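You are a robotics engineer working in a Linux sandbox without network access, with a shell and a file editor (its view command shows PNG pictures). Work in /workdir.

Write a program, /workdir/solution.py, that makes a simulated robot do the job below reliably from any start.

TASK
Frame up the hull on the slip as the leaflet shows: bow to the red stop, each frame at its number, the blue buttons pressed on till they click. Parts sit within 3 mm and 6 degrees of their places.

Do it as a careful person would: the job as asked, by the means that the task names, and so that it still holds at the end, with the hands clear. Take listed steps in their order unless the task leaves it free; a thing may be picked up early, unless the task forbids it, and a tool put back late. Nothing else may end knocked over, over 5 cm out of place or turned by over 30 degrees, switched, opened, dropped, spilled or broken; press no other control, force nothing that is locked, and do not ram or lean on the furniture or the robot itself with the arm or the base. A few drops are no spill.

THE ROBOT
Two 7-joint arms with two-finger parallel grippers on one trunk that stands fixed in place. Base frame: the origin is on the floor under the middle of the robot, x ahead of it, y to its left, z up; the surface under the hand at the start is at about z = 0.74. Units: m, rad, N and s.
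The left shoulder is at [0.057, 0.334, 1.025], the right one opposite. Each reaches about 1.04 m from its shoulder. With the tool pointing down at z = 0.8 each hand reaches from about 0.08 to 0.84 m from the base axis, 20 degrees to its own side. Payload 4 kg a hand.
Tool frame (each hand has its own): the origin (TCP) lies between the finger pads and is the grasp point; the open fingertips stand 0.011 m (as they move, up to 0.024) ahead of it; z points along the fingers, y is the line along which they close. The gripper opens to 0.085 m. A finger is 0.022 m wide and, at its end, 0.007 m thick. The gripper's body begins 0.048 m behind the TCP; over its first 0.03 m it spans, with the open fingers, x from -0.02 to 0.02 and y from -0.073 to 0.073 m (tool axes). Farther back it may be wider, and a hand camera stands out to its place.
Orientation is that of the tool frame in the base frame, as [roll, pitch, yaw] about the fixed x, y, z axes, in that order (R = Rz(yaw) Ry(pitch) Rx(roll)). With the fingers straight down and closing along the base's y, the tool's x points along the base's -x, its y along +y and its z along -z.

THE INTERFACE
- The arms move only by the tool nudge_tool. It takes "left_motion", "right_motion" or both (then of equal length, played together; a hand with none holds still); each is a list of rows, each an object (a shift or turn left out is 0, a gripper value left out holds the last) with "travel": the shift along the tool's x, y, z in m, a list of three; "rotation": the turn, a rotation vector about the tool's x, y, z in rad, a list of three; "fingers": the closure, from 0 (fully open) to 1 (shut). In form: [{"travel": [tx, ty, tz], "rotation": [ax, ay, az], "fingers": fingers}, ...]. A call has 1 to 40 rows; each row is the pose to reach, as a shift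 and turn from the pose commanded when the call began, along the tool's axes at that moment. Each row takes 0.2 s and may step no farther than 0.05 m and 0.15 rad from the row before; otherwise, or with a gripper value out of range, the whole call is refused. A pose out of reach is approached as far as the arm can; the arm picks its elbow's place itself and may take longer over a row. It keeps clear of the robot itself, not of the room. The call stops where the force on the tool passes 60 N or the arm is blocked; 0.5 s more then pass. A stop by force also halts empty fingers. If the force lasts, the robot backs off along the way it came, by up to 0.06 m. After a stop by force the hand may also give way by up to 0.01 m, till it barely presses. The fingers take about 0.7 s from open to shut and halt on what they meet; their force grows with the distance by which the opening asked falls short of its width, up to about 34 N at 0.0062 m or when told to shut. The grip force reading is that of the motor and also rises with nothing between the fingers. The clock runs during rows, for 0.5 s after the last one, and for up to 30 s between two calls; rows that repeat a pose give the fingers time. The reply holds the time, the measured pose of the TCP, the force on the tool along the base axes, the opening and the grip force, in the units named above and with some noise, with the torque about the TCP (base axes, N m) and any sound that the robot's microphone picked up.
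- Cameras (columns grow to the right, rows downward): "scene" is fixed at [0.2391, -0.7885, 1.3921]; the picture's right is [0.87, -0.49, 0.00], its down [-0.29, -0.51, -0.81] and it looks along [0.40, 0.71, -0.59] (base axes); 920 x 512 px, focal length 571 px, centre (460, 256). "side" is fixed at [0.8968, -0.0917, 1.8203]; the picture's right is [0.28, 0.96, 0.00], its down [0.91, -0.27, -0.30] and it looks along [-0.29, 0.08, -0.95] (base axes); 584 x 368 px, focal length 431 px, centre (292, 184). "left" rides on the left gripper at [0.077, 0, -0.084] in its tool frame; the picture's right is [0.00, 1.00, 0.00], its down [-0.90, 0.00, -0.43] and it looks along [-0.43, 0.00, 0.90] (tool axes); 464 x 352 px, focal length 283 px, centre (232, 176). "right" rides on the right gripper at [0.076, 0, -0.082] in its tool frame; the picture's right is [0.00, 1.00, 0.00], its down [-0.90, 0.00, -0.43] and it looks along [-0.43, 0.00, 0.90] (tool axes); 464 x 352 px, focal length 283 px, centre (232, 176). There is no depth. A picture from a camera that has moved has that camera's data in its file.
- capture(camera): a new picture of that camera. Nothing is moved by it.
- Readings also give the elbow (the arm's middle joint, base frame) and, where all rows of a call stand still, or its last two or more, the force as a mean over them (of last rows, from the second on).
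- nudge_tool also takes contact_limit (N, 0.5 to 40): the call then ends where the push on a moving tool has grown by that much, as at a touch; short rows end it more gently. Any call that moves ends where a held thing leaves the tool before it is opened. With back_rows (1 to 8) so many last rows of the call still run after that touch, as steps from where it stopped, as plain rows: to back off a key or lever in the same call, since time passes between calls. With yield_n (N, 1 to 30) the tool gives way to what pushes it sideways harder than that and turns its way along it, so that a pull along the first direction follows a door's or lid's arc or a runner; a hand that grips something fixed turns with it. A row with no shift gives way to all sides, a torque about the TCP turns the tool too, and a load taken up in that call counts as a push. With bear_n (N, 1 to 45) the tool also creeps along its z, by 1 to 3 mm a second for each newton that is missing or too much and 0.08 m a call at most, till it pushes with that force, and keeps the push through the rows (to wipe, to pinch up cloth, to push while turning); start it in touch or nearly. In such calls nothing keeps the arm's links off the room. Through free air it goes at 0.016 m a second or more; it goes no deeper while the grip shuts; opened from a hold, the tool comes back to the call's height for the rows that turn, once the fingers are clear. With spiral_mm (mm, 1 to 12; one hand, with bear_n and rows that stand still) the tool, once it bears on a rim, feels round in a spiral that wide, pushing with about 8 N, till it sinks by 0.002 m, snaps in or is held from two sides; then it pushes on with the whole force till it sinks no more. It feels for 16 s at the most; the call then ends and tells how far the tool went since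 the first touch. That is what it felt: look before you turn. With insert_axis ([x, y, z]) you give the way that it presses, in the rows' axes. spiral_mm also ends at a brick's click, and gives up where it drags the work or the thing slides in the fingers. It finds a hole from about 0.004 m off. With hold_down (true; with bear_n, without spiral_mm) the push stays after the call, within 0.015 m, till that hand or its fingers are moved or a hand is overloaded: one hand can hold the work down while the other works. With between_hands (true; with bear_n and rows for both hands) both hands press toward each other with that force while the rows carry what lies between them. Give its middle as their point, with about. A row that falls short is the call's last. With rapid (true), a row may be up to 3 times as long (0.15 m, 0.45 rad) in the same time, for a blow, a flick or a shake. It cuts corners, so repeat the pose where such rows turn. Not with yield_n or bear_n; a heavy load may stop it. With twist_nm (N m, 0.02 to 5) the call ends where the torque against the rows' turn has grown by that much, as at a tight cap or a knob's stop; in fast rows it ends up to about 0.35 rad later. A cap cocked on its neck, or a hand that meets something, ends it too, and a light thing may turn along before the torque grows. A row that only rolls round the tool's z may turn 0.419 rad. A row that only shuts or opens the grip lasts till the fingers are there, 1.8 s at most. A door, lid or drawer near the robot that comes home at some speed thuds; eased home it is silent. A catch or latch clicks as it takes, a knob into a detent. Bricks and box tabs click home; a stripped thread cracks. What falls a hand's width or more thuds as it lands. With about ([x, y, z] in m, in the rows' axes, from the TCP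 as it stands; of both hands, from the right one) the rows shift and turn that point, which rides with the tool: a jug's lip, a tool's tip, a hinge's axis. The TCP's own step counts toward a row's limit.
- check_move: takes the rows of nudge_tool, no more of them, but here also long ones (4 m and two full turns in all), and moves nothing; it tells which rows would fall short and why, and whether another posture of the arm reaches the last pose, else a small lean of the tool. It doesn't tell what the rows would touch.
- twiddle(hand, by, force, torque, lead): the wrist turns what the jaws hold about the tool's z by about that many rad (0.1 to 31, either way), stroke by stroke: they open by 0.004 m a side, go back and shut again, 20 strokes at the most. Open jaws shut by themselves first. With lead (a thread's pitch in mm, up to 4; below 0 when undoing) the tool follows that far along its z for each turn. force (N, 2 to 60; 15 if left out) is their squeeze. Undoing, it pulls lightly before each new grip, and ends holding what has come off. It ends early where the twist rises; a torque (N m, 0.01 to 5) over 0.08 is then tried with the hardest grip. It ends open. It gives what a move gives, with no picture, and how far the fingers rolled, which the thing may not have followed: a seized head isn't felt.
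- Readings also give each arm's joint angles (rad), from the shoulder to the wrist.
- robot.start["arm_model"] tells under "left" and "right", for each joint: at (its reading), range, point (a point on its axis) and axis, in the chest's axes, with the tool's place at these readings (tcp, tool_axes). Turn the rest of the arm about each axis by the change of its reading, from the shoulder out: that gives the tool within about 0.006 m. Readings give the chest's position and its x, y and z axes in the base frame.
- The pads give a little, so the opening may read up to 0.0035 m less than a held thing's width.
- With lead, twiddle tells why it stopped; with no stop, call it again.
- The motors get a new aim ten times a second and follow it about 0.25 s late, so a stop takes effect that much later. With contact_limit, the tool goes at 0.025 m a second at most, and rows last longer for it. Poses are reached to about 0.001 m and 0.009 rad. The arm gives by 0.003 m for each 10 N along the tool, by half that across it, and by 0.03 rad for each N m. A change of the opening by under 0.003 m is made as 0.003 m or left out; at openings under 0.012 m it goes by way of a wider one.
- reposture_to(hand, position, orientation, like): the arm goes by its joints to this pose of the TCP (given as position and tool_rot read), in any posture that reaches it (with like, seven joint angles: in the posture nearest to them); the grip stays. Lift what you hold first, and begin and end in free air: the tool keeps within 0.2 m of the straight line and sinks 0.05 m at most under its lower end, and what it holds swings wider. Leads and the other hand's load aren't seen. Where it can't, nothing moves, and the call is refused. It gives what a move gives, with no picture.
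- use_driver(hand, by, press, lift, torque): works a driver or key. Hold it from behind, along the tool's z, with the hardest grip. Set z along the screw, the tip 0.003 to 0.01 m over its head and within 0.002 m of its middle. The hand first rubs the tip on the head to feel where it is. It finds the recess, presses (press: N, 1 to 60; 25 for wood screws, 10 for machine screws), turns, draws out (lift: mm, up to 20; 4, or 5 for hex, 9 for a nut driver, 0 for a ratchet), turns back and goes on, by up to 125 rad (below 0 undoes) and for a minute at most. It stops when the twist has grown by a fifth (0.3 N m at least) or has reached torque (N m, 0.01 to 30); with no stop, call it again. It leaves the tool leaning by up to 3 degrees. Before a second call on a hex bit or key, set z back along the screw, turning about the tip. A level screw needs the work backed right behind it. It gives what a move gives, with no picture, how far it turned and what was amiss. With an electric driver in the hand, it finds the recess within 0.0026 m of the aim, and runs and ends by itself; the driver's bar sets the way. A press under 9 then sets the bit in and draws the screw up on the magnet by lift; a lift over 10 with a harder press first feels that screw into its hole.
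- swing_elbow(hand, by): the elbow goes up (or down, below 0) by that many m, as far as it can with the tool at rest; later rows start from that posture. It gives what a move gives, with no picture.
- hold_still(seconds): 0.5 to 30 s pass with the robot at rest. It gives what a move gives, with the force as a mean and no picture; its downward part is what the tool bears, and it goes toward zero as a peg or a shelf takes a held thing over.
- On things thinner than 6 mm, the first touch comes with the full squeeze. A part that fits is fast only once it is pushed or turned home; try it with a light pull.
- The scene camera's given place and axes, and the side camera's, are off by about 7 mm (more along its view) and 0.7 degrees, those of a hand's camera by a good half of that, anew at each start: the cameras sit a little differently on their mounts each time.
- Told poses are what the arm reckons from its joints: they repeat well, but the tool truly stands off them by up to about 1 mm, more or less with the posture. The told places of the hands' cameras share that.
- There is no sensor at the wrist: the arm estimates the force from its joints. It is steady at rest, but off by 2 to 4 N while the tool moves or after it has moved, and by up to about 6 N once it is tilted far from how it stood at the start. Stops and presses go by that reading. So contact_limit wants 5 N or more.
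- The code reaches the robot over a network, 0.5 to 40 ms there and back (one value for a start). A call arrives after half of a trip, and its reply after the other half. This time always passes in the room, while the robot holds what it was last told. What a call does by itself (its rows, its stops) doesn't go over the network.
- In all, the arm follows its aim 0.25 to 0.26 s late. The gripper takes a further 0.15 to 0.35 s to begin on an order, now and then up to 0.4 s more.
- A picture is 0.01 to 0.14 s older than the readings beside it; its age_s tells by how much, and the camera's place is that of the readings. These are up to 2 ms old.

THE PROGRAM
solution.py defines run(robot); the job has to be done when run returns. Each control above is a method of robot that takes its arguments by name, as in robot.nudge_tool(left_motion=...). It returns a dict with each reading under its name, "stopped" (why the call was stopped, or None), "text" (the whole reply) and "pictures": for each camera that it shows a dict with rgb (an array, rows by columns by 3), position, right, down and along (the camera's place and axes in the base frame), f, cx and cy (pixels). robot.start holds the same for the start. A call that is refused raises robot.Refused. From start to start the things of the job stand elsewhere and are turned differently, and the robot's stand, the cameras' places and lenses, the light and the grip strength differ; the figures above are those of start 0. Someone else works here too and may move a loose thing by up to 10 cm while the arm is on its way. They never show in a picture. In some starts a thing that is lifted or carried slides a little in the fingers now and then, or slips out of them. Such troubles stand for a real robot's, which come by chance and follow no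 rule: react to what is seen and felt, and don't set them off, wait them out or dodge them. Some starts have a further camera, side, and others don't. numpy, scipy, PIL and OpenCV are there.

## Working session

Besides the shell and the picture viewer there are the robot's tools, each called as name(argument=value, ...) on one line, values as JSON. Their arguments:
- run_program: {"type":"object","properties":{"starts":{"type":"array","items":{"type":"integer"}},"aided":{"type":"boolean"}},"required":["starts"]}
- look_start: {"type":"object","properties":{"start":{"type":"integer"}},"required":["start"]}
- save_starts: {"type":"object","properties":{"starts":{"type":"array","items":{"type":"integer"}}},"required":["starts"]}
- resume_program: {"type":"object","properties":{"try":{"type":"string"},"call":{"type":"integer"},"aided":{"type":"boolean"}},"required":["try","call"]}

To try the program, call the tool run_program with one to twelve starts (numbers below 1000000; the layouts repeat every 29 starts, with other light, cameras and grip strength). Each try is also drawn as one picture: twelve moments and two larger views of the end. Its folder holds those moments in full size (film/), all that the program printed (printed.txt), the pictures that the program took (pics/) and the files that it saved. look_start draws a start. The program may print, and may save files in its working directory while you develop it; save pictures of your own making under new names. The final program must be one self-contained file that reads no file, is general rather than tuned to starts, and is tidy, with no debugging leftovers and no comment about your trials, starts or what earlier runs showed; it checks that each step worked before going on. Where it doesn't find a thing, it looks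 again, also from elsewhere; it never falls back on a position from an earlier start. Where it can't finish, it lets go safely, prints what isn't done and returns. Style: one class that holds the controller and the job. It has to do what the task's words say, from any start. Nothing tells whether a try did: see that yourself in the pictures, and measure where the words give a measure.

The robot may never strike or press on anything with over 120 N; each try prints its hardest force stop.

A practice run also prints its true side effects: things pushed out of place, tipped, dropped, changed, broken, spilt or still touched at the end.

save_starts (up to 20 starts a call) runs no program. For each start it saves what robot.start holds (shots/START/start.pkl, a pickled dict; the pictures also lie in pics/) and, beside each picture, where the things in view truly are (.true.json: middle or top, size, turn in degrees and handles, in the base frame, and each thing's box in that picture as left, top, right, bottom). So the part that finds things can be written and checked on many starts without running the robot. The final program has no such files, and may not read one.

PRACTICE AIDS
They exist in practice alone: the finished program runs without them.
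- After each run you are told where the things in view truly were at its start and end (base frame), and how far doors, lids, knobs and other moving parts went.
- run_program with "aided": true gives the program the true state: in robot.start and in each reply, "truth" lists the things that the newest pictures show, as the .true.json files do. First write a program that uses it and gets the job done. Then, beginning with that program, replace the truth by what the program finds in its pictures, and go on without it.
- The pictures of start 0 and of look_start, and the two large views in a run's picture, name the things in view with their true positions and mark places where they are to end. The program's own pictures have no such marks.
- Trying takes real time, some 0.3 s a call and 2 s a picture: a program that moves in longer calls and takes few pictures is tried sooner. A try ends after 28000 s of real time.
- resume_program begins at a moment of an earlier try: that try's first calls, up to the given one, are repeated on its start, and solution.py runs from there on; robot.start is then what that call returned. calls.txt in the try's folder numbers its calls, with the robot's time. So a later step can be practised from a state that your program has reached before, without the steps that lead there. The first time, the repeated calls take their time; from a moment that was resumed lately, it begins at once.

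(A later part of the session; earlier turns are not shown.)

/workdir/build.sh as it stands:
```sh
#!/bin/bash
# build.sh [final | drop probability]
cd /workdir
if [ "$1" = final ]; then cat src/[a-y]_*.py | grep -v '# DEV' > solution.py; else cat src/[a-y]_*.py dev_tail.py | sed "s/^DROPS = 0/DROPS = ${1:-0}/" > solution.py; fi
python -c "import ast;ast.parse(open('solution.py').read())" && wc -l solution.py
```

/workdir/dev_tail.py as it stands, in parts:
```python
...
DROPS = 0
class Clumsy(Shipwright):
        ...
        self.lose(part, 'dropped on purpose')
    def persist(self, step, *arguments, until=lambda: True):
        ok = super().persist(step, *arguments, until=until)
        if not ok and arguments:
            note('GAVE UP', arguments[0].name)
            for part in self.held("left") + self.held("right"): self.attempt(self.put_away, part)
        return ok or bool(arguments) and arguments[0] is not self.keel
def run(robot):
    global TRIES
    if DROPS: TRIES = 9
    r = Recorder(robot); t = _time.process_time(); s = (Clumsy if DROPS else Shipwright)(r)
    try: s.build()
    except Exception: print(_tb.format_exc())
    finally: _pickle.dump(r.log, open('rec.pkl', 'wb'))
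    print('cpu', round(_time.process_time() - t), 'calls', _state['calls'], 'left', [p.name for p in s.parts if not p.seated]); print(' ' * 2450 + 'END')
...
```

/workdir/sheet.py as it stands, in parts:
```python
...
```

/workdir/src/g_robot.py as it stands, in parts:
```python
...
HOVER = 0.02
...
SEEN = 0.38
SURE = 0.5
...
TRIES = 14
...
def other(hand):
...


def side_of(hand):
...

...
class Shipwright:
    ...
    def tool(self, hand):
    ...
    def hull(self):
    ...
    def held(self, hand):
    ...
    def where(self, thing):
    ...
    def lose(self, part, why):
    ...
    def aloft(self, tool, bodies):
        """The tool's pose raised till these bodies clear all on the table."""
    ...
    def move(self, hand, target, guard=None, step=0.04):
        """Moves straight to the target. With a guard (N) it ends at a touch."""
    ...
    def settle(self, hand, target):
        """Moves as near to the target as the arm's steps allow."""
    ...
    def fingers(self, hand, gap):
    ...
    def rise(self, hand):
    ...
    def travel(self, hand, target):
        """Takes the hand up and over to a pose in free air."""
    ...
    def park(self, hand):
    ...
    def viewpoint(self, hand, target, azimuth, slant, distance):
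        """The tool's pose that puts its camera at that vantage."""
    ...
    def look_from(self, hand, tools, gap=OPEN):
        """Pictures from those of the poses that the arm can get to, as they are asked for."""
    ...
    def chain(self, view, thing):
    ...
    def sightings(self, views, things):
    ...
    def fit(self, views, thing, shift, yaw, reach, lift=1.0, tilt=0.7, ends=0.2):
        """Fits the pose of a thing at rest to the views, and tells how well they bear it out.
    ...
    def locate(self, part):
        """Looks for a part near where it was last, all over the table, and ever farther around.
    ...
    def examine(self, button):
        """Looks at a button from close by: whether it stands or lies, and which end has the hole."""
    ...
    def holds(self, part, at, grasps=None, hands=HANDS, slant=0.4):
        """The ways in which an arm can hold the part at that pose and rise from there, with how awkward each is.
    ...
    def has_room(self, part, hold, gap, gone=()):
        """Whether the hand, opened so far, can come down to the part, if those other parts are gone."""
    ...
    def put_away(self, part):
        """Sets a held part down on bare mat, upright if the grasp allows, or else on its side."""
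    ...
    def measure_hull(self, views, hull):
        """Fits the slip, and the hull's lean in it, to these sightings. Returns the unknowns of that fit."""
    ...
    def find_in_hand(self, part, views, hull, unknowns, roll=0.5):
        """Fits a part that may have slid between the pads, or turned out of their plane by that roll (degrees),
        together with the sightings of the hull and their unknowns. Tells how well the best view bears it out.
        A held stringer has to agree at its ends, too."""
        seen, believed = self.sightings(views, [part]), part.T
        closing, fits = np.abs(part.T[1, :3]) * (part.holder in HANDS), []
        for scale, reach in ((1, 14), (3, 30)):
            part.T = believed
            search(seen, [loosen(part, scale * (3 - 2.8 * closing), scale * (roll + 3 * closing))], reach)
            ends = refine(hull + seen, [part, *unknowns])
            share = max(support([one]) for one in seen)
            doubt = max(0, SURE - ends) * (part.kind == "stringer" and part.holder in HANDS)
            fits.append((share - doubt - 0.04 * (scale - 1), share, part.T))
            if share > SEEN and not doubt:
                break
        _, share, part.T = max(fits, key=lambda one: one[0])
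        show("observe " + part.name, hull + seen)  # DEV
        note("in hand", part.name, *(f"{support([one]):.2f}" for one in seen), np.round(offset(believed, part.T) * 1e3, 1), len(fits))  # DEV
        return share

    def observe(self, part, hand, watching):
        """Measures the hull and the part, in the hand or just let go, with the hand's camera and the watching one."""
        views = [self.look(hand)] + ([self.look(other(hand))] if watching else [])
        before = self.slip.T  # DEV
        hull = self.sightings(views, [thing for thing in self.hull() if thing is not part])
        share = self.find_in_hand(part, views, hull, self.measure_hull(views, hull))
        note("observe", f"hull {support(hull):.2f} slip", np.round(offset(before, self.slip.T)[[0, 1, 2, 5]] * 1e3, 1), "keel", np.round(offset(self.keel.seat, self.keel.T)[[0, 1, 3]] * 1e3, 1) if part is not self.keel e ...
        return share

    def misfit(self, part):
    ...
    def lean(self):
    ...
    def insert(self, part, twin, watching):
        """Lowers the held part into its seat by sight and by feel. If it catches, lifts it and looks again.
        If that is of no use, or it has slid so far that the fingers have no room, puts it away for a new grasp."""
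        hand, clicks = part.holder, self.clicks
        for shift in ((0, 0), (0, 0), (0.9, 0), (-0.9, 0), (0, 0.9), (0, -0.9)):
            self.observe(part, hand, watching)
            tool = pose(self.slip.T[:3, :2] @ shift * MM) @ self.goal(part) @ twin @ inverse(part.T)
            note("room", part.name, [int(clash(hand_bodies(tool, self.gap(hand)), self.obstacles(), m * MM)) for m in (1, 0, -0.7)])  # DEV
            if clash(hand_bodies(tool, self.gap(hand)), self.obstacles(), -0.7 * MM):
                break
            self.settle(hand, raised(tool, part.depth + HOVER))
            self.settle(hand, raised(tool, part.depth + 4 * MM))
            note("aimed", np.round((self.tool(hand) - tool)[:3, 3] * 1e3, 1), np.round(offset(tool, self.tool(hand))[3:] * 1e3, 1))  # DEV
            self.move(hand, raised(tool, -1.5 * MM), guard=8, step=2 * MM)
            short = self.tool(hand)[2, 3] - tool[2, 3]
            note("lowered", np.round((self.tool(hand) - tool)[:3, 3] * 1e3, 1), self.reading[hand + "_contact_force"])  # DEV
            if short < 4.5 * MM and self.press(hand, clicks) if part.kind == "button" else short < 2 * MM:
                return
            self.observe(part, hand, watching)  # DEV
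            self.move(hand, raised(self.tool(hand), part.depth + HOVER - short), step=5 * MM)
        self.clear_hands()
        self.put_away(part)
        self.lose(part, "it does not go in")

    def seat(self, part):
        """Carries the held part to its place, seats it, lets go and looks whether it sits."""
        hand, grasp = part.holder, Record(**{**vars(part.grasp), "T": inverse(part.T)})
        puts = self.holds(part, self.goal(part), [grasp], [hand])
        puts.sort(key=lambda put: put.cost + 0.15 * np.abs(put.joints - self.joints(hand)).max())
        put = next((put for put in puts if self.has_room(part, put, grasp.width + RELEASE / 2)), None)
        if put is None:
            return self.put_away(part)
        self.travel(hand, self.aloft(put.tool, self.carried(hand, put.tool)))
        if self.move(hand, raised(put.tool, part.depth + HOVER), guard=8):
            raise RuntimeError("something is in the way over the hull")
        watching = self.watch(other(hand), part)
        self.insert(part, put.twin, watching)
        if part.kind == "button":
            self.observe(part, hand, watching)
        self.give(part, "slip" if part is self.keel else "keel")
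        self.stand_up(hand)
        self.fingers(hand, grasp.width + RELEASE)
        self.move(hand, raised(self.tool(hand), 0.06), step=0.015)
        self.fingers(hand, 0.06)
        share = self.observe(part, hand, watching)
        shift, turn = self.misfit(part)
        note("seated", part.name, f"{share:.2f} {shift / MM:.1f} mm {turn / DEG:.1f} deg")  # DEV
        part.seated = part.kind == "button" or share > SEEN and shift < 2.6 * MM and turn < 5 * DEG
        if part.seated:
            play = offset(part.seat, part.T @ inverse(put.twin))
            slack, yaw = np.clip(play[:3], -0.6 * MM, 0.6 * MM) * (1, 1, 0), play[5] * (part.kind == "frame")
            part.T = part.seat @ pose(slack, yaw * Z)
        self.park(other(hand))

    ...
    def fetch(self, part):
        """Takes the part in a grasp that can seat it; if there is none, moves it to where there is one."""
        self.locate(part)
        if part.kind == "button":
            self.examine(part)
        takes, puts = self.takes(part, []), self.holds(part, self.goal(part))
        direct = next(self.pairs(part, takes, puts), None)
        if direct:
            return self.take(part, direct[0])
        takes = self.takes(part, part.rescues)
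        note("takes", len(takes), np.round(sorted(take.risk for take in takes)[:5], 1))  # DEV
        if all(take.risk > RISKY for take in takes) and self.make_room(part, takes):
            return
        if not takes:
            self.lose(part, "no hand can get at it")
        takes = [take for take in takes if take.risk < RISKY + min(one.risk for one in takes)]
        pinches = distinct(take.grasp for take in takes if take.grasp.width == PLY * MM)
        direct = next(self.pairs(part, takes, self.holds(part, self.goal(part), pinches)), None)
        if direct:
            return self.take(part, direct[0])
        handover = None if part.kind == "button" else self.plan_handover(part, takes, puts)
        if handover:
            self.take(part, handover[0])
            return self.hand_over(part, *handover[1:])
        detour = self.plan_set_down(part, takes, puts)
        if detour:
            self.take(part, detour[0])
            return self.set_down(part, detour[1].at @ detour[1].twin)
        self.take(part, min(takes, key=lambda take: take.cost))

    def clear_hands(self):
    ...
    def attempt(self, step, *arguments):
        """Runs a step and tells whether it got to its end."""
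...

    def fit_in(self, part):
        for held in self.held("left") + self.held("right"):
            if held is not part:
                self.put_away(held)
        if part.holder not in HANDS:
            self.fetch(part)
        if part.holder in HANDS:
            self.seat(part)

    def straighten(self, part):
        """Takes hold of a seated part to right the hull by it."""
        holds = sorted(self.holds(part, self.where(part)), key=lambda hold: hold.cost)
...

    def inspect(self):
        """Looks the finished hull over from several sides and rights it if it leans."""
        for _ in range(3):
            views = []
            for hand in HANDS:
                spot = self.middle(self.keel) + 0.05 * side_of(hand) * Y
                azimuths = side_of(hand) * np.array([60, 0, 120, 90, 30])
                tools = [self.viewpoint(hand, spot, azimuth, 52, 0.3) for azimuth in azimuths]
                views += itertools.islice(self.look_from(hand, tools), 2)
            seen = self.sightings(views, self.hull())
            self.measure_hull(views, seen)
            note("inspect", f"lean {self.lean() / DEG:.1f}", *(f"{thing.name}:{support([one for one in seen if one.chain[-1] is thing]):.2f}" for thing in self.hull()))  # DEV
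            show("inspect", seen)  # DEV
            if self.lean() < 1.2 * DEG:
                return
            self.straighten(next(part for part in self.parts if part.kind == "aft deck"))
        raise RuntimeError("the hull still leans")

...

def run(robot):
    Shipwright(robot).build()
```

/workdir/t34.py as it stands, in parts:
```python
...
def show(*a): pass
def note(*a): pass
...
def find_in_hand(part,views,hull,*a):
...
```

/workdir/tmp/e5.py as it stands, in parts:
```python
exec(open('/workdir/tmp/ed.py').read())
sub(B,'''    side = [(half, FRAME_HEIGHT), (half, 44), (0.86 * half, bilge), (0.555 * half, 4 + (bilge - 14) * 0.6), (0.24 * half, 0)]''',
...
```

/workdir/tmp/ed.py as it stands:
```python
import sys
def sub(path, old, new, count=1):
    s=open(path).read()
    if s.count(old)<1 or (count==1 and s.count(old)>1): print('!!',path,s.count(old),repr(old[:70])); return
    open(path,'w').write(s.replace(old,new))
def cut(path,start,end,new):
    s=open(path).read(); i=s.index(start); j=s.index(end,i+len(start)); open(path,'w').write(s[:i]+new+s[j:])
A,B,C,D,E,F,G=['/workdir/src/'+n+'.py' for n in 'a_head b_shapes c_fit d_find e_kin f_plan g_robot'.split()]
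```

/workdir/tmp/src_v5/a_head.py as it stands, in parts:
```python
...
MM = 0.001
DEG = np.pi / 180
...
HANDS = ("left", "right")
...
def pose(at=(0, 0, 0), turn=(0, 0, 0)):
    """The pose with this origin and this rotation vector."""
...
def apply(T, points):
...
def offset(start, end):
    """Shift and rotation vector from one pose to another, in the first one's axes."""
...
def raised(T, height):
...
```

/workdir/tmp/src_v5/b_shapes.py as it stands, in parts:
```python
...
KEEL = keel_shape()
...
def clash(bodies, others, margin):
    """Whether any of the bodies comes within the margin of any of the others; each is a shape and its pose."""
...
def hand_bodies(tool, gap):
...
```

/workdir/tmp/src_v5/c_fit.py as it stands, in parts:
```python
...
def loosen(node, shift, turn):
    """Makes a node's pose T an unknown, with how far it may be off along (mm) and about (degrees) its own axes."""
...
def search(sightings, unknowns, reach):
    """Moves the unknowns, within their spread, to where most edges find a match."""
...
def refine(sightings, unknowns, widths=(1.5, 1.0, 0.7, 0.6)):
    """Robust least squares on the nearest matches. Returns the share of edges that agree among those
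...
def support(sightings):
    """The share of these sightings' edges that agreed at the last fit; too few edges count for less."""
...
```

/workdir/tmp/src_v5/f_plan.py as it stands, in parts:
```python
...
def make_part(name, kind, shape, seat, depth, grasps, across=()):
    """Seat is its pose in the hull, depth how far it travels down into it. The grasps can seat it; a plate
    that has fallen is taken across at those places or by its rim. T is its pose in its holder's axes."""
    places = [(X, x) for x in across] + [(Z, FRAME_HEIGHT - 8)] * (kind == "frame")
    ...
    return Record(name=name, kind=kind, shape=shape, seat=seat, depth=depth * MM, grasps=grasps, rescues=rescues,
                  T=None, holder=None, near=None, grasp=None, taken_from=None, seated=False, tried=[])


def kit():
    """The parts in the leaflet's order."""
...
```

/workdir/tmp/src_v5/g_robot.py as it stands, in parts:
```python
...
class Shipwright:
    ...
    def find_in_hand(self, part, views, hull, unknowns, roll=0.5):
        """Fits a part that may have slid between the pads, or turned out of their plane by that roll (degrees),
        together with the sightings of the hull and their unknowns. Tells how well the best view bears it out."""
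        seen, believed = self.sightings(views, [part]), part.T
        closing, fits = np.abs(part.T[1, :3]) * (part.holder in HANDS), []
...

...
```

```bash
cd /workdir && cat tmp/s2.txt | grep -v "on purpose" | tail -12 | cut -c1-130; pkill -f t34.py; python - <<'EOF'
exec(open('/workdir/tmp/ed.py').read())
sub(G,'''Tells how well the best view bears it out.
        A held stringer has to agree at its ends, too."""
''','''Tells how well the best view bears it out."""
''')
sub(G,'''            ends = refine(hull + seen, [part, *unknowns])
            share = max(support([one]) for one in seen)
            doubt = max(0, SURE - ends) * (part.kind == "stringer" and part.holder in HANDS)
            fits.append((share - doubt - 0.04 * (scale - 1), share, part.T))
            if share > SEEN and not doubt:
                break
''','''            refine(hull + seen, [part, *unknowns])
            share = max(support([one]) for one in seen)
            fits.append((share - 0.04 * (scale - 1), share, part.T))
            if share > SEEN:
                break
''')
sub(G,'''    def observe(self, part, hand, watching):
''','''    def find_ends(self, stringer, views):
        """Shifts a stringer lengthwise if its ends clearly fit the views better elsewhere."""
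        seen, believed, fits = self.sightings(views, [stringer]), stringer.T, []
        for shift in range(-32, 33, 8):
            stringer.T = believed @ pose(shift * MM * X)
            search(seen, [loosen(stringer, (3, 0.3, 0.7), 0.3)], 8)
            ends = refine(seen, [stringer])
            fits.append((support(seen) + 0.3 * ends, stringer.T) if shift else (support(seen) + 0.3 * ends + 0.06, believed))
        stringer.T = max(fits, key=lambda one: one[0])[1]
        note("lengthwise", np.round([f[0] for f in fits], 2), np.round(offset(believed, stringer.T)[0] * 1e3, 1))  # DEV

    def observe(self, part, hand, watching):
''')
sub(G,'''            fits.append((support(seen) + 0.3 * ends, stringer.T) if shift else (support(seen) + 0.3 * ends + 0.06, believed))
''','''            rating = support(seen) + 0.3 * ends
            fits.append((rating - 0.06, stringer.T) if shift else (rating, believed))
''')
sub(G,'''        share = self.find_in_hand(part, views, hull, self.measure_hull(views, hull))
''','''        share = self.find_in_hand(part, views, hull, self.measure_hull(views, hull))
        if part.kind == "stringer" and part.holder == hand and watching:
            self.find_ends(part, views)
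''')
sub(G,'''        hand, clicks = part.holder, self.clicks
''','''        hand, clicks, part.offered = part.holder, self.clicks, True
''')
sub(G,'''        self.locate(part)
        if part.kind == "button":
            self.examine(part)
''','''        self.locate(part)
        if part.offered:
            part.offered = False
            self.check_seats()
        if part.kind == "button":
            self.examine(part)
''')
sub(G,'''        """Takes the part in a grasp that can seat it; if there is none, moves it to where there is one."""''','''        """Takes the part in a grasp that can seat it; if there is none, moves it to where there is one.
        If it has been offered to the hull before, the hull is checked first."""''')
cut(G,'''    def inspect(self):''','''def run(robot):''','''    def view_hull(self):
        """Pictures of the hull from several sides; they also tell how it stands."""
        views = []
        for hand in HANDS:
            spot = apply(self.slip.T, KEEL.middle) + 0.05 * side_of(hand) * Y
            azimuths = side_of(hand) * np.array([60, 0, 120, 90, 30])
            tools = [self.viewpoint(hand, spot, azimuth, 52, 0.3) for azimuth in azimuths]
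            views += itertools.islice(self.look_from(hand, tools), 2)
        seen = self.sightings(views, self.hull())
        self.measure_hull(views, seen)
        note("inspect", f"lean {self.lean() / DEG if self.keel.seated else 0:.1f}", *(f"{thing.name}:{support([one for one in seen if one.chain[-1] is thing]):.2f}" for thing in self.hull()))  # DEV
        show("inspect", seen)  # DEV
        return views

    def check_seats(self):
        """Makes sure that the seated parts which nothing holds down are still in their seats."""
        seated = [part for part in self.parts if part.seated]
        views = self.view_hull() if seated else []
        for k, part in enumerate(seated):
            later = [(one.shape, self.where(one)) for one in seated[k + 1:]]
            if part.kind != "button" and not clash([(part.shape, raised(self.where(part), 8 * MM))], later, 0):
                seat, share = part.T, self.fit(views, part, 1, 1.5, 5)
                note("check", part.name, f"{share:.2f}", np.round(offset(seat, part.T) * 1e3, 1))  # DEV
                part.T, part.seated = seat, share > 0.6 * SEEN or len(views) < 3
                if not part.seated:
                    self.lose(part, f"{part.name} has come out of its seat")

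    def inspect(self):
        """Looks the finished hull over and rights it if it leans."""
        for _ in range(3):
            self.view_hull()
            if self.lean() < 1.2 * DEG:
                return
            self.straighten(next(part for part in self.parts if part.kind == "aft deck"))
        raise RuntimeError("the hull still leans")

    def work(self, step, *arguments):
        """Runs a step and tells whether it worked; after a trouble the hands are cleared."""
        worked = self.attempt(step, *arguments)
        if not worked:
            self.clear_hands()
        return worked

    def unseated(self):
        return [part for part in self.parts if not part.seated]

    def assemble(self):
        """Works on the first part that is not seated, till all are seated or one has had all its tries."""
        while self.unseated() and self.unseated()[0].tries < TRIES:
            part = self.unseated()[0]
            part.tries += 1
            self.work(self.fit_in, part)
        return not self.unseated()

    def build(self):
        surveyed = any(self.work(self.first_survey) for _ in range(TRIES))
        done = surveyed and self.assemble() and self.attempt(self.inspect)
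        for part in self.held("left") + self.held("right"):
            self.attempt(self.put_away, part)
        self.clear_hands()
        missing = [part.name for part in self.unseated()] or ["the last check"]
        print("The hull is framed up." if done else "Not done: " + ", ".join(missing))


''')
sub(F,'''T=None, holder=None, near=None, grasp=None, taken_from=None, seated=False, tried=[])''','''T=None, holder=None, near=None, grasp=None, taken_from=None, tried=[], tries=0, offered=False,
                  seated=False)''')
EOF
grep -n "def view_hull" -A12 src/g_robot.py | head -3; tail -5 src/g_robot.py; grep -n "def keel_shape" -A22 src/b_shapes.py | cut -c1-140; grep -n "def slip_shape" -A22 src/b_shapes.py | cut -c1-140; sed -n 1,30p src/b_shapes.py
```

```text
023_start699 650 close star None 3 here 0.0 0.81 0.80 | other -34.7 0.75 0.35 | margin 0.19
023_start699 653 close star None 3 here -0.0 0.78 0.75 | other -29.2 0.74 0.27 | margin 0.18
023_start699 663 hand star left 2 here -0.0 0.69 0.59 | other 21.7 0.62 0.34 | margin 0.15
The hull is framed up.
023_start721 567 close port None 3 here 0.0 0.81 0.79 | other 32.6 0.75 0.36 | margin 0.19
023_start721 570 close port None 3 here 0.0 0.77 0.69 | other 33.5 0.73 0.33 | margin 0.15
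023_start721 582 hand port left 2 here 0.0 0.62 0.56 | other -5.3 0.56 0.43 | margin 0.10
023_start721 602 close star None 3 here -0.3 0.81 0.81 | other -18.1 0.76 0.36 | margin 0.18
023_start721 605 close star None 3 here 0.0 0.77 0.62 | other -18.2 0.74 0.31 | margin 0.13
023_start721 641 close star None 3 here 0.3 0.79 0.79 | other 22.0 0.75 0.32 | margin 0.17
023_start721 644 close star None 3 here -1.2 0.75 0.62 | other 12.7 0.74 0.24 | margin 0.13
023_start721 654 hand star left 2 here -0.0 0.61 0.53 | other -7.1 0.54 0.38 | margin 0.12
1231:    def view_hull(self):
1232-        """Pictures of the hull from several sides; they also tell how it stands."""
1233-        views = []
        print("The hull is framed up." if done else "Not done: " + ", ".join(missing))


def run(robot):
    Shipwright(robot).build()
113:def keel_shape():
114-    marks = {x: slot(x, KEEL_TOP, KEEL_TOP - 25, 4.6) for x in STATIONS}
115-    marks.update({x: list(mirrored([(-3, KEEL_TOP), (-3, 71), (-1.4, 75)], 0) + (x, 0)) for x in PEGS})
116-    top = [corner for x in sorted(marks) for corner in marks[x]]
117-    outline = [(-162, 0), (-162, KEEL_TOP), *top, (178, KEEL_TOP), (153, 27.5), (120, 10.5), (120, 0)]
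118-    return make_shape([prism(outline, -PLY / 2, PLY / 2, "xz", "ply")])
119-
120-
121-def frame_shape(number):
122-    half = FRAME_WIDTHS[number - 1] / 2
123-    notch = slot(NOTCH, FRAME_HEIGHT, FRAME_HEIGHT - STRINGER_HEIGHT, 5.2) if 1 < number < 8 else []
124-    bilge = {6: 16, 7: 20, 8: 24}.get(number, 14)
125-    side = half * np.array([1, 1, 0.86, 0.555, 0.24])
126-    side = zip(side, (FRAME_HEIGHT, 44, bilge, 4 + (bilge - 14) * 0.6, 0))
127-    outline = mirrored([*notch, *side, *slot(0, 0, 25, 4.7)[:2:-1]], 0)
128-    labels = [prism(circle(0, 38, 11), level, level, "xz", "white", True) for level in (-PLY / 2, PLY / 2)]
129-    shape = make_shape([prism(outline, -PLY / 2, PLY / 2, "xz", "ply")], labels, twins=[np.pi * Z])
130-    shape.emphasis[(np.abs(shape.points[:, 0]) > 0.8 * half * MM) & (np.abs(shape.tangents[:, 0]) < 0.5)] = 3
131-    return shape
132-
133-
134-def stringer_shape():
135-    bar = prism(rectangle(-128, 128, 0, STRINGER_HEIGHT), -PLY / 2, PLY / 2, "xz", "oak")
102:def slip_shape():
103-    board = prism(rectangle(-190, 190, -44.8, 44.8), -BOARD + 4, 0, stuff="navy")
104-    rails = [prism(rectangle(-163, 121, side * 3.3, side * 9.5), 0, 10, stuff="oak") for side in (-1, 1)]
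105-    ends = [prism(rectangle(-176.4, -163, -9, 9), 0, 10, stuff="oak"),
106-            prism(rectangle(121, 144.5, -12, 12), 0, 8.2, stuff="red")]
107-    lines = [prism(rectangle(x - 1, x + 1, -43.5, -11), 0, 0, stuff="white") for x in STATIONS]
108-    shape = make_shape([board, *rails, *ends], lines, spacing=4 * MM)
109-    shape.emphasis[(np.abs(shape.tangents[:, 1]) > 0.5) & (shape.shade == 0) | (shape.colour == RED)] = 2.5
110-    return shape
111-
112-
113-def keel_shape():
114-    marks = {x: slot(x, KEEL_TOP, KEEL_TOP - 25, 4.6) for x in STATIONS}
115-    marks.update({x: list(mirrored([(-3, KEEL_TOP), (-3, 71), (-1.4, 75)], 0) + (x, 0)) for x in PEGS})
116-    top = [corner for x in sorted(marks) for corner in marks[x]]
117-    outline = [(-162, 0), (-162, KEEL_TOP), *top, (178, KEEL_TOP), (153, 27.5), (120, 10.5), (120, 0)]
118-    return make_shape([prism(outline, -PLY / 2, PLY / 2, "xz", "ply")])
119-
120-
121-def frame_shape(number):
122-    half = FRAME_WIDTHS[number - 1] / 2
123-    notch = slot(NOTCH, FRAME_HEIGHT, FRAME_HEIGHT - STRINGER_HEIGHT, 5.2) if 1 < number < 8 else []
124-    bilge = {6: 16, 7: 20, 8: 24}.get(number, 14)

# ---------------------------------------------------------------- shapes

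STATIONS = [-152 + 38 * k for k in range(8)]
PEGS = [-133, -19, 19, 133]
FRAME_WIDTHS = [72, 84, 92, 100, 96, 88, 78, 62]
STOP = np.array([133, 0, 8]) * MM
NOTCH = 24
KEEL_TOP = 62
FRAME_HEIGHT = 50
STRINGER_HEIGHT = 16
PLY = 4
BOARD = 20
MAT_THICKNESS = 8
MAT_HALF = np.array([150, 430])
PAGE = pose(turn=-60 * DEG * Y)
PAGE_SIZE = np.array([300, 420])
HATCH_TOP = 19
STAND_HEIGHT = 12.5
BUTTON_RADIUS = 8.3
BUTTON_HEIGHT = 15
WOOD, BLUE, RED, ANY = range(4)
COLOURS = {"ply": WOOD, "oak": WOOD, "blue": BLUE, "red": RED}
SHADES = {"white": 1, "black": -1}
PLANES = {"xy": np.eye(4), "xz": pose(turn=90 * DEG * X), "yz": pose(turn=np.ones(3) * 120 * DEG / 3 ** 0.5)}


def prism(outline, low, high, plane="xy", stuff=None, round_=False):
    """An outline drawn out from low to high. One of no height is a print; one of no stuff shows no edges."""
    outline = np.array(outline, float) * MM
```

```bash
cd /workdir && python - <<'EOF'
exec(open('/workdir/tmp/ed.py').read())
D_='/workdir/dev_tail.py'
cut(D_,'''    def persist(self''','''def run(robot):''','''    def fit_in(self, part):
        super().fit_in(part)
        if part.name == "frame 8" and part.seated and "unseat" not in self.dropped:
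            self.dropped.add("unseat"); frame = self.parts[self.random.integers(1, 9)]; keep = frame.T
            hold = next(h for h in sorted(self.holds(frame, self.where(frame)), key=lambda h: h.cost) if self.has_room(frame, h, h.grasp.opening))
            self.park(other(hold.hand)); self.travel(hold.hand, self.aloft(hold.tool, hand_bodies(hold.tool, 0))); self.fingers(hold.hand, hold.grasp.opening)
            self.settle(hold.hand, raised(hold.tool, 0.025)); self.move(hold.hand, hold.tool, guard=7, step=4 * MM); self.fingers(hold.hand, 0)
            self.move(hold.hand, raised(self.tool(hold.hand), 0.028), step=4 * MM)
            self.move(hold.hand, pose(self.slip.T[:3, 0] * 0.006 * (1 if frame.name != "frame 8" else -1)) @ self.tool(hold.hand), step=2 * MM)
            self.fingers(hold.hand, hold.grasp.opening); self.rise(hold.hand); note('UNSEAT', frame.name)
''')
sub(D_,'''    global TRIES
    if DROPS: TRIES = 9
''','''    global TRIES
    if DROPS: TRIES = 7
''')
EOF
cat > t35.py <<'EOF'
exec(open('/workdir/lib.py').read())
parts=kit()
for n in range(1,len(parts)+1):
    seated=parts[:n]
    print(n,[p.name for k,p in enumerate(seated) if p.kind!='button' and not clash([(p.shape,raised(p.seat,8*MM))],[(o.shape,o.seat) for o in seated[k+1:]],0)])
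EOF
python t35.py; ./build.sh 0.15
```

```text
1 ['keel']
2 ['frame 1']
3 ['frame 1', 'frame 2']
4 ['frame 1', 'frame 2', 'frame 3']
5 ['frame 1', 'frame 2', 'frame 3', 'frame 4']
6 ['frame 1', 'frame 2', 'frame 3', 'frame 4', 'frame 5']
7 ['frame 1', 'frame 2', 'frame 3', 'frame 4', 'frame 5', 'frame 6']
8 ['frame 1', 'frame 2', 'frame 3', 'frame 4', 'frame 5', 'frame 6', 'frame 7']
9 ['frame 1', 'frame 2', 'frame 3', 'frame 4', 'frame 5', 'frame 6', 'frame 7', 'frame 8']
10 ['frame 1', 'frame 8', 'port stringer']
11 ['frame 1', 'frame 8', 'port stringer', 'starboard stringer']
12 ['frame 8', 'aft deck']
13 ['aft deck', 'fore deck']
14 ['fore deck']
15 []
2410 solution.py
```

```bash
cd /workdir && grep -c "in the way over the hull" runs/0{19,20,21,22,23}*/printed.txt 2>/dev/null | grep -v ":0"; python - <<'EOF'
exec(open('/workdir/tmp/ed.py').read())
sub(G,'''        hand, clicks, part.offered = part.holder, self.clicks, True
''','''        hand, clicks = part.holder, self.clicks
''')
sub(G,'''        self.clear_hands()
        self.put_away(part)
        self.lose(part, "it does not go in")
''','''        self.withdraw(part, "it does not go in")

    def withdraw(self, part, why):
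        self.clear_hands()
        self.put_away(part)
        self.lose(part, why)
''')
sub(G,'''        if self.move(hand, raised(put.tool, part.depth + HOVER), guard=8):
            raise RuntimeError("something is in the way over the hull")
''','''        part.offered = True
        if self.move(hand, raised(put.tool, part.depth + HOVER), guard=8):
            self.withdraw(part, "something is in the way over the hull")
''')
EOF
./build.sh 0.15
```

```text
2414 solution.py
```

run_program(starts=[703,707,720,722,724])

```text
start 703: the program ran to its end; ended at 753 s after 301 calls; force stops 0; side effects: none; picture: runs/024_start703/film.png
truly, at the start (base frame, m): building slip middle [0.587, 0.115, 0.763], turned -90.0 degrees; keel middle [0.479, 0.112, 0.785], turned -90.0 degrees; hull frame middle [0.453, 0.464, 0.773], turned -90.0 degrees; hull frame middle [0.577, 0.421, 0.773], turned -90.0 degrees; hull frame middle [0.453, 0.378, 0.773], turned -90.0 degrees; hull frame middle [0.577, 0.507, 0.773], turned -90.0 degrees; hull frame middle [0.577, 0.378, 0.773], turned -90.0 degrees; hull frame middle [0.453, 0.421, 0.773], turned -90.0 degrees; hull frame middle [0.577, 0.464, 0.773], turned -90.0 degrees; hull frame middle [0.453, 0.507, 0.773], turned -90.0 degrees; stringer middle [0.403, 0.03, 0.756], turned 91.0 degrees; stringer middle [0.515, 0.056, 0.756], turned 86.0 degrees; aft deck middle [0.473, -0.203, 0.765], turned -90.0 degrees; fore deck middle [0.66, -0.27, 0.762], turned 6.0 degrees; deck button middle [0.344, -0.176, 0.748], turned -81.0 degrees; deck button middle [0.369, -0.311, 0.755], turned 16.0 degrees
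truly, at the end (base frame, m): building slip middle [0.587, 0.115, 0.763], turned -90.0 degrees; keel middle [0.587, 0.107, 0.805], turned -90.0 degrees; hull frame middle [0.429, 0.214, 0.756], turned -127.0 degrees; hull frame middle [0.577, 0.421, 0.773], turned -90.0 degrees; hull frame middle [0.453, 0.378, 0.773], turned -90.0 degrees; hull frame middle [0.577, 0.507, 0.773], turned -90.0 degrees; hull frame middle [0.577, 0.378, 0.773], turned -90.0 degrees; hull frame middle [0.453, 0.421, 0.773], turned -90.0 degrees; hull frame middle [0.577, 0.464, 0.773], turned -90.0 degrees; hull frame middle [0.453, 0.507, 0.773], turned -90.0 degrees; stringer middle [0.403, 0.03, 0.756], turned 91.0 degrees; stringer middle [0.515, 0.056, 0.756], turned 86.0 degrees; aft deck middle [0.473, -0.203, 0.765], turned -90.0 degrees; fore deck middle [0.66, -0.27, 0.762], turned 6.0 degrees; deck button middle [0.344, -0.176, 0.748], turned -81.0 degrees; deck button middle [0.369, -0.311, 0.755], turned 16.0 degrees
k', 'fore deck', 'aft button', 'fore button']
                                                                                                                                                                                                                                                                                                                                                                                                                                                                                                                                                                                                                                                                                                                                                                                                                                                                                                                                                                                                                                                                                                                                                                                                                                                                                                                                                                           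                                                                                                                                                                                                                                                                                                                                                                                                                                                                                                                                                                                                                                                                                                                                                                                                                                                                                                                                                                                                                                                                                                                                                                       END

start 707: the program ran to its end; ended at 1982 s after 935 calls; force stops 0; side effects: none; picture: runs/024_start707/film.png
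truly, at the start (base frame, m): building slip middle [0.537, 0.015, 0.763], turned -90.0 degrees; keel middle [0.429, 0.012, 0.785], turned -90.0 degrees; hull frame middle [0.403, 0.364, 0.773], turned -90.0 degrees; hull frame middle [0.527, 0.321, 0.773], turned -90.0 degrees; hull frame middle [0.403, 0.278, 0.773], turned -90.0 degrees; hull frame middle [0.527, 0.407, 0.773], turned -90.0 degrees; hull frame middle [0.527, 0.278, 0.773], turned -90.0 degrees; hull frame middle [0.403, 0.321, 0.773], turned -90.0 degrees; hull frame middle [0.527, 0.364, 0.773], turned -90.0 degrees; hull frame middle [0.403, 0.407, 0.773], turned -90.0 degrees; stringer middle [0.353, 0.02, 0.756], turned -90.0 degrees; stringer middle [0.389, 0.02, 0.756], turned -90.0 degrees; aft deck middle [0.423, -0.303, 0.765], turned -90.0 degrees; fore deck middle [0.599, -0.328, 0.763], turned 176.0 degrees; deck button middle [0.322, -0.213, 0.755], turned -85.0 degrees; deck button middle [0.318, -0.274, 0.755], turned -33.0 degrees
truly, at the end (base frame, m): building slip middle [0.537, 0.015, 0.763], turned -90.0 degrees; keel middle [0.537, 0.007, 0.805], turned -90.0 degrees; hull frame middle [0.537, 0.167, 0.805], turned -90.0 degrees; hull frame middle [0.537, 0.129, 0.805], turned -91.0 degrees; hull frame middle [0.537, 0.091, 0.805], turned -91.0 degrees; hull frame middle [0.537, 0.053, 0.805], turned -90.0 degrees; hull frame middle [0.537, 0.015, 0.805], turned -91.0 degrees; hull frame middle [0.537, -0.023, 0.805], turned -90.0 degrees; hull frame middle [0.537, -0.061, 0.805], turned -90.0 degrees; hull frame middle [0.537, -0.099, 0.805], turned -90.0 degrees; stringer middle [0.513, 0.034, 0.822], turned -90.0 degrees; stringer middle [0.561, 0.033, 0.822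], turned 90.0 degrees; aft deck middle [0.537, 0.096, 0.839], turned -90.0 degrees; fore deck middle [0.536, -0.074, 0.839], turned -90.0 degrees; deck button middle [0.537, 0.148, 0.842], turned -24.0 degrees; deck button middle [0.537, -0.118, 0.842], turned 17.0 degrees
 hull is framed up.
cpu 440 calls 935 left []
                                                                                                                                                                                                                                                                                                                                                                                                                                                                                                                                                                                                                                                                                                                                                                                                                                                                                                                                                                                                                                                                                                                                                                                                                                                                                                                                                                                                                                                                                                                                                                                                                                                                                                                                                                                                                                                                                                                                                                                                                                                                                                                                                               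                                                                                                                                                                                                                                                                                                                                                                                   END

start 720: the program ran to its end; ended at 1762 s after 852 calls; force stops 0; side effects: none; picture: runs/024_start720/film.png
truly, at the start (base frame, m): building slip middle [0.524, 0.063, 0.763], turned 88.0 degrees; keel middle [0.429, 0.012, 0.785], turned -90.0 degrees; hull frame middle [0.403, 0.364, 0.773], turned -90.0 degrees; hull frame middle [0.527, 0.321, 0.773], turned -90.0 degrees; hull frame middle [0.403, 0.278, 0.773], turned -90.0 degrees; hull frame middle [0.527, 0.407, 0.773], turned -90.0 degrees; hull frame middle [0.527, 0.278, 0.773], turned -90.0 degrees; hull frame middle [0.403, 0.321, 0.773], turned -90.0 degrees; hull frame middle [0.527, 0.364, 0.773], turned -90.0 degrees; hull frame middle [0.403, 0.407, 0.773], turned -90.0 degrees; stringer middle [0.353, 0.02, 0.756], turned -90.0 degrees; stringer middle [0.389, 0.02, 0.756], turned -90.0 degrees; aft deck middle [0.423, -0.303, 0.765], turned -90.0 degrees; fore deck middle [0.553, -0.307, 0.765], turned -90.0 degrees; deck button middle [0.34, -0.167, 0.755], turned -128.0 degrees; deck button middle [0.324, -0.308, 0.755], turned 127.0 degrees
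truly, at the end (base frame, m): building slip middle [0.524, 0.063, 0.763], turned 88.0 degrees; keel middle [0.524, 0.07, 0.805], turned 88.0 degrees; hull frame middle [0.519, -0.089, 0.805], turned -92.0 degrees; hull frame middle [0.52, -0.051, 0.805], turned -92.0 degrees; hull frame middle [0.521, -0.014, 0.805], turned -92.0 degrees; hull frame middle [0.523, 0.024, 0.805], turned -92.0 degrees; hull frame middle [0.524, 0.062, 0.805], turned -91.0 degrees; hull frame middle [0.525, 0.1, 0.805], turned -92.0 degrees; hull frame middle [0.527, 0.138, 0.805], turned -92.0 degrees; hull frame middle [0.528, 0.176, 0.805], turned -92.0 degrees; stringer middle [0.499, 0.044, 0.822], turned -92.0 degrees; stringer middle [0.547, 0.042, 0.822], turned -92.0 degrees; aft deck middle [0.522, -0.019, 0.839], turned 88.0 degrees; fore deck middle [0.527, 0.15, 0.839], turned 88.0 degrees; deck button middle [0.519, -0.071, 0.842], turned -106.0 degrees; deck button middle [0.529, 0.195, 0.842], turned 174.0 degrees
 hull is framed up.
cpu 343 calls 852 left []
                                                                                                                                                                                                                                                                                                                                                                                                                                                                                                                                                                                                                                                                                                                                                                                                                                                                                                                                                                                                                                                                                                                                                                                                                                                                                                                                                                           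                                                                                                                                                                                                                                                                                                                                                                                                                                                                                                                                                                                                                                                                                                                                                                                                                                                                                                                                                                                                                                                                                                                                                                       END

start 722: the program ran to its end; ended at 1635 s after 773 calls; force stops 0; side effects: none; picture: runs/024_start722/film.png
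truly, at the start (base frame, m): building slip middle [0.495, -0.017, 0.763], turned 93.0 degrees; keel middle [0.379, -0.038, 0.785], turned -90.0 degrees; hull frame middle [0.353, 0.314, 0.773], turned -90.0 degrees; hull frame middle [0.477, 0.271, 0.773], turned -90.0 degrees; hull frame middle [0.353, 0.228, 0.773], turned -90.0 degrees; hull frame middle [0.477, 0.357, 0.773], turned -90.0 degrees; hull frame middle [0.477, 0.228, 0.773], turned -90.0 degrees; hull frame middle [0.353, 0.271, 0.773], turned -90.0 degrees; hull frame middle [0.477, 0.314, 0.773], turned -90.0 degrees; hull frame middle [0.353, 0.357, 0.773], turned -90.0 degrees; stringer middle [0.303, -0.03, 0.756], turned -90.0 degrees; stringer middle [0.339, -0.03, 0.756], turned -90.0 degrees; aft deck middle [0.373, -0.353, 0.765], turned -90.0 degrees; fore deck middle [0.502, -0.435, 0.761], turned -91.0 degrees; deck button middle [0.257, -0.334, 0.748], turned -86.0 degrees; deck button middle [0.269, -0.463, 0.755], turned 141.0 degrees
truly, at the end (base frame, m): building slip middle [0.495, -0.017, 0.763], turned 93.0 degrees; keel middle [0.494, -0.009, 0.805], turned 93.0 degrees; hull frame middle [0.503, -0.169, 0.805], turned -87.0 degrees; hull frame middle [0.502, -0.131, 0.805], turned -87.0 degrees; hull frame middle [0.499, -0.093, 0.805], turned -87.0 degrees; hull frame middle [0.497, -0.055, 0.805], turned -87.0 degrees; hull frame middle [0.495, -0.017, 0.805], turned -87.0 degrees; hull frame middle [0.493, 0.021, 0.805], turned -87.0 degrees; hull frame middle [0.491, 0.059, 0.805], turned -87.0 degrees; hull frame middle [0.488, 0.097, 0.805], turned -87.0 degrees; stringer middle [0.52, -0.035, 0.822], turned -87.0 degrees; stringer middle [0.473, -0.038,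 0.822], turned -87.0 degrees; aft deck middle [0.499, -0.098, 0.839], turned 93.0 degrees; fore deck middle [0.491, 0.071, 0.839], turned 93.0 degrees; deck button middle [0.503, -0.15, 0.842], turned 4.0 degrees; deck button middle [0.487, 0.116, 0.842], turned 133.0 degrees
 hull is framed up.
cpu 225 calls 773 left []
                                                                                                                                                                                                                                                                                                                                                                                                                                                                                                                                                                                                                                                                                                                                                                                                                                                                                                                                                                                                                                                                                                                                                                                                                                                                                                                                                                                                                                                                                                                                                                                                                                                                                                                                                                                                                                                                                                                                                                                                                                                                                                                                                            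                                                                                                                                                                                                                                                                                                                                                                                      END

start 724: the program ran to its end; ended at 1434 s after 703 calls; force stops 0; side effects: none; picture: runs/024_start724/film.png
truly, at the start (base frame, m): building slip middle [0.672, 0.049, 0.763], turned -83.0 degrees; keel middle [0.529, 0.062, 0.785], turned -90.0 degrees; hull frame middle [0.503, 0.414, 0.773], turned -90.0 degrees; hull frame middle [0.627, 0.371, 0.773], turned -90.0 degrees; hull frame middle [0.503, 0.328, 0.773], turned -90.0 degrees; hull frame middle [0.627, 0.457, 0.773], turned -90.0 degrees; hull frame middle [0.627, 0.328, 0.773], turned -90.0 degrees; hull frame middle [0.503, 0.371, 0.773], turned -90.0 degrees; hull frame middle [0.627, 0.414, 0.773], turned -90.0 degrees; hull frame middle [0.503, 0.457, 0.773], turned -90.0 degrees; stringer middle [0.453, 0.07, 0.756], turned -90.0 degrees; stringer middle [0.489, 0.07, 0.756], turned -90.0 degrees; aft deck middle [0.523, -0.253, 0.765], turned -90.0 degrees; fore deck middle [0.73, -0.289, 0.757], turned -66.0 degrees; deck button middle [0.406, -0.175, 0.747], turned -4.0 degrees; deck button middle [0.445, -0.22, 0.755], turned -27.0 degrees
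truly, at the end (base frame, m): building slip middle [0.672, 0.049, 0.763], turned -83.0 degrees; keel middle [0.673, 0.04, 0.805], turned -83.0 degrees; hull frame middle [0.653, 0.199, 0.805], turned -83.0 degrees; hull frame middle [0.658, 0.162, 0.805], turned -83.0 degrees; hull frame middle [0.662, 0.124, 0.805], turned -83.0 degrees; hull frame middle [0.667, 0.086, 0.805], turned -83.0 degrees; hull frame middle [0.672, 0.048, 0.805], turned -83.0 degrees; hull frame middle [0.677, 0.011, 0.805], turned -83.0 degrees; hull frame middle [0.681, -0.027, 0.805], turned -83.0 degrees; hull frame middle [0.686, -0.065, 0.805], turned 97.0 degrees; stringer middle [0.693, 0.07, 0.822], turned -83.0 degrees; stringer middle [0.646, 0.064, 0.822], turned -83.0 degrees; aft deck middle [0.661, 0.128, 0.839], turned -83.0 degrees; fore deck middle [0.683, -0.039, 0.839], turned -83.0 degrees; deck button middle [0.655, 0.18, 0.842], turned 20.0 degrees; deck button middle [0.689, -0.084, 0.842], turned -11.0 degrees
 hull is framed up.
cpu 199 calls 703 left []
                                                                                                                                                                                                                                                                                                                                                                                                                                                                                                                                                                                                                                                                                                                                                                                                                                                                                                                                                                                                                                                                                                                                                                                                                                                                                                                                                                         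                                                                                                                                                                                                                                                                                                                                                                                                                                                                                                                                                                                                                                                                                                                                                                                                                                                                                                                                                                                                                                                                                                                                                                         END
```

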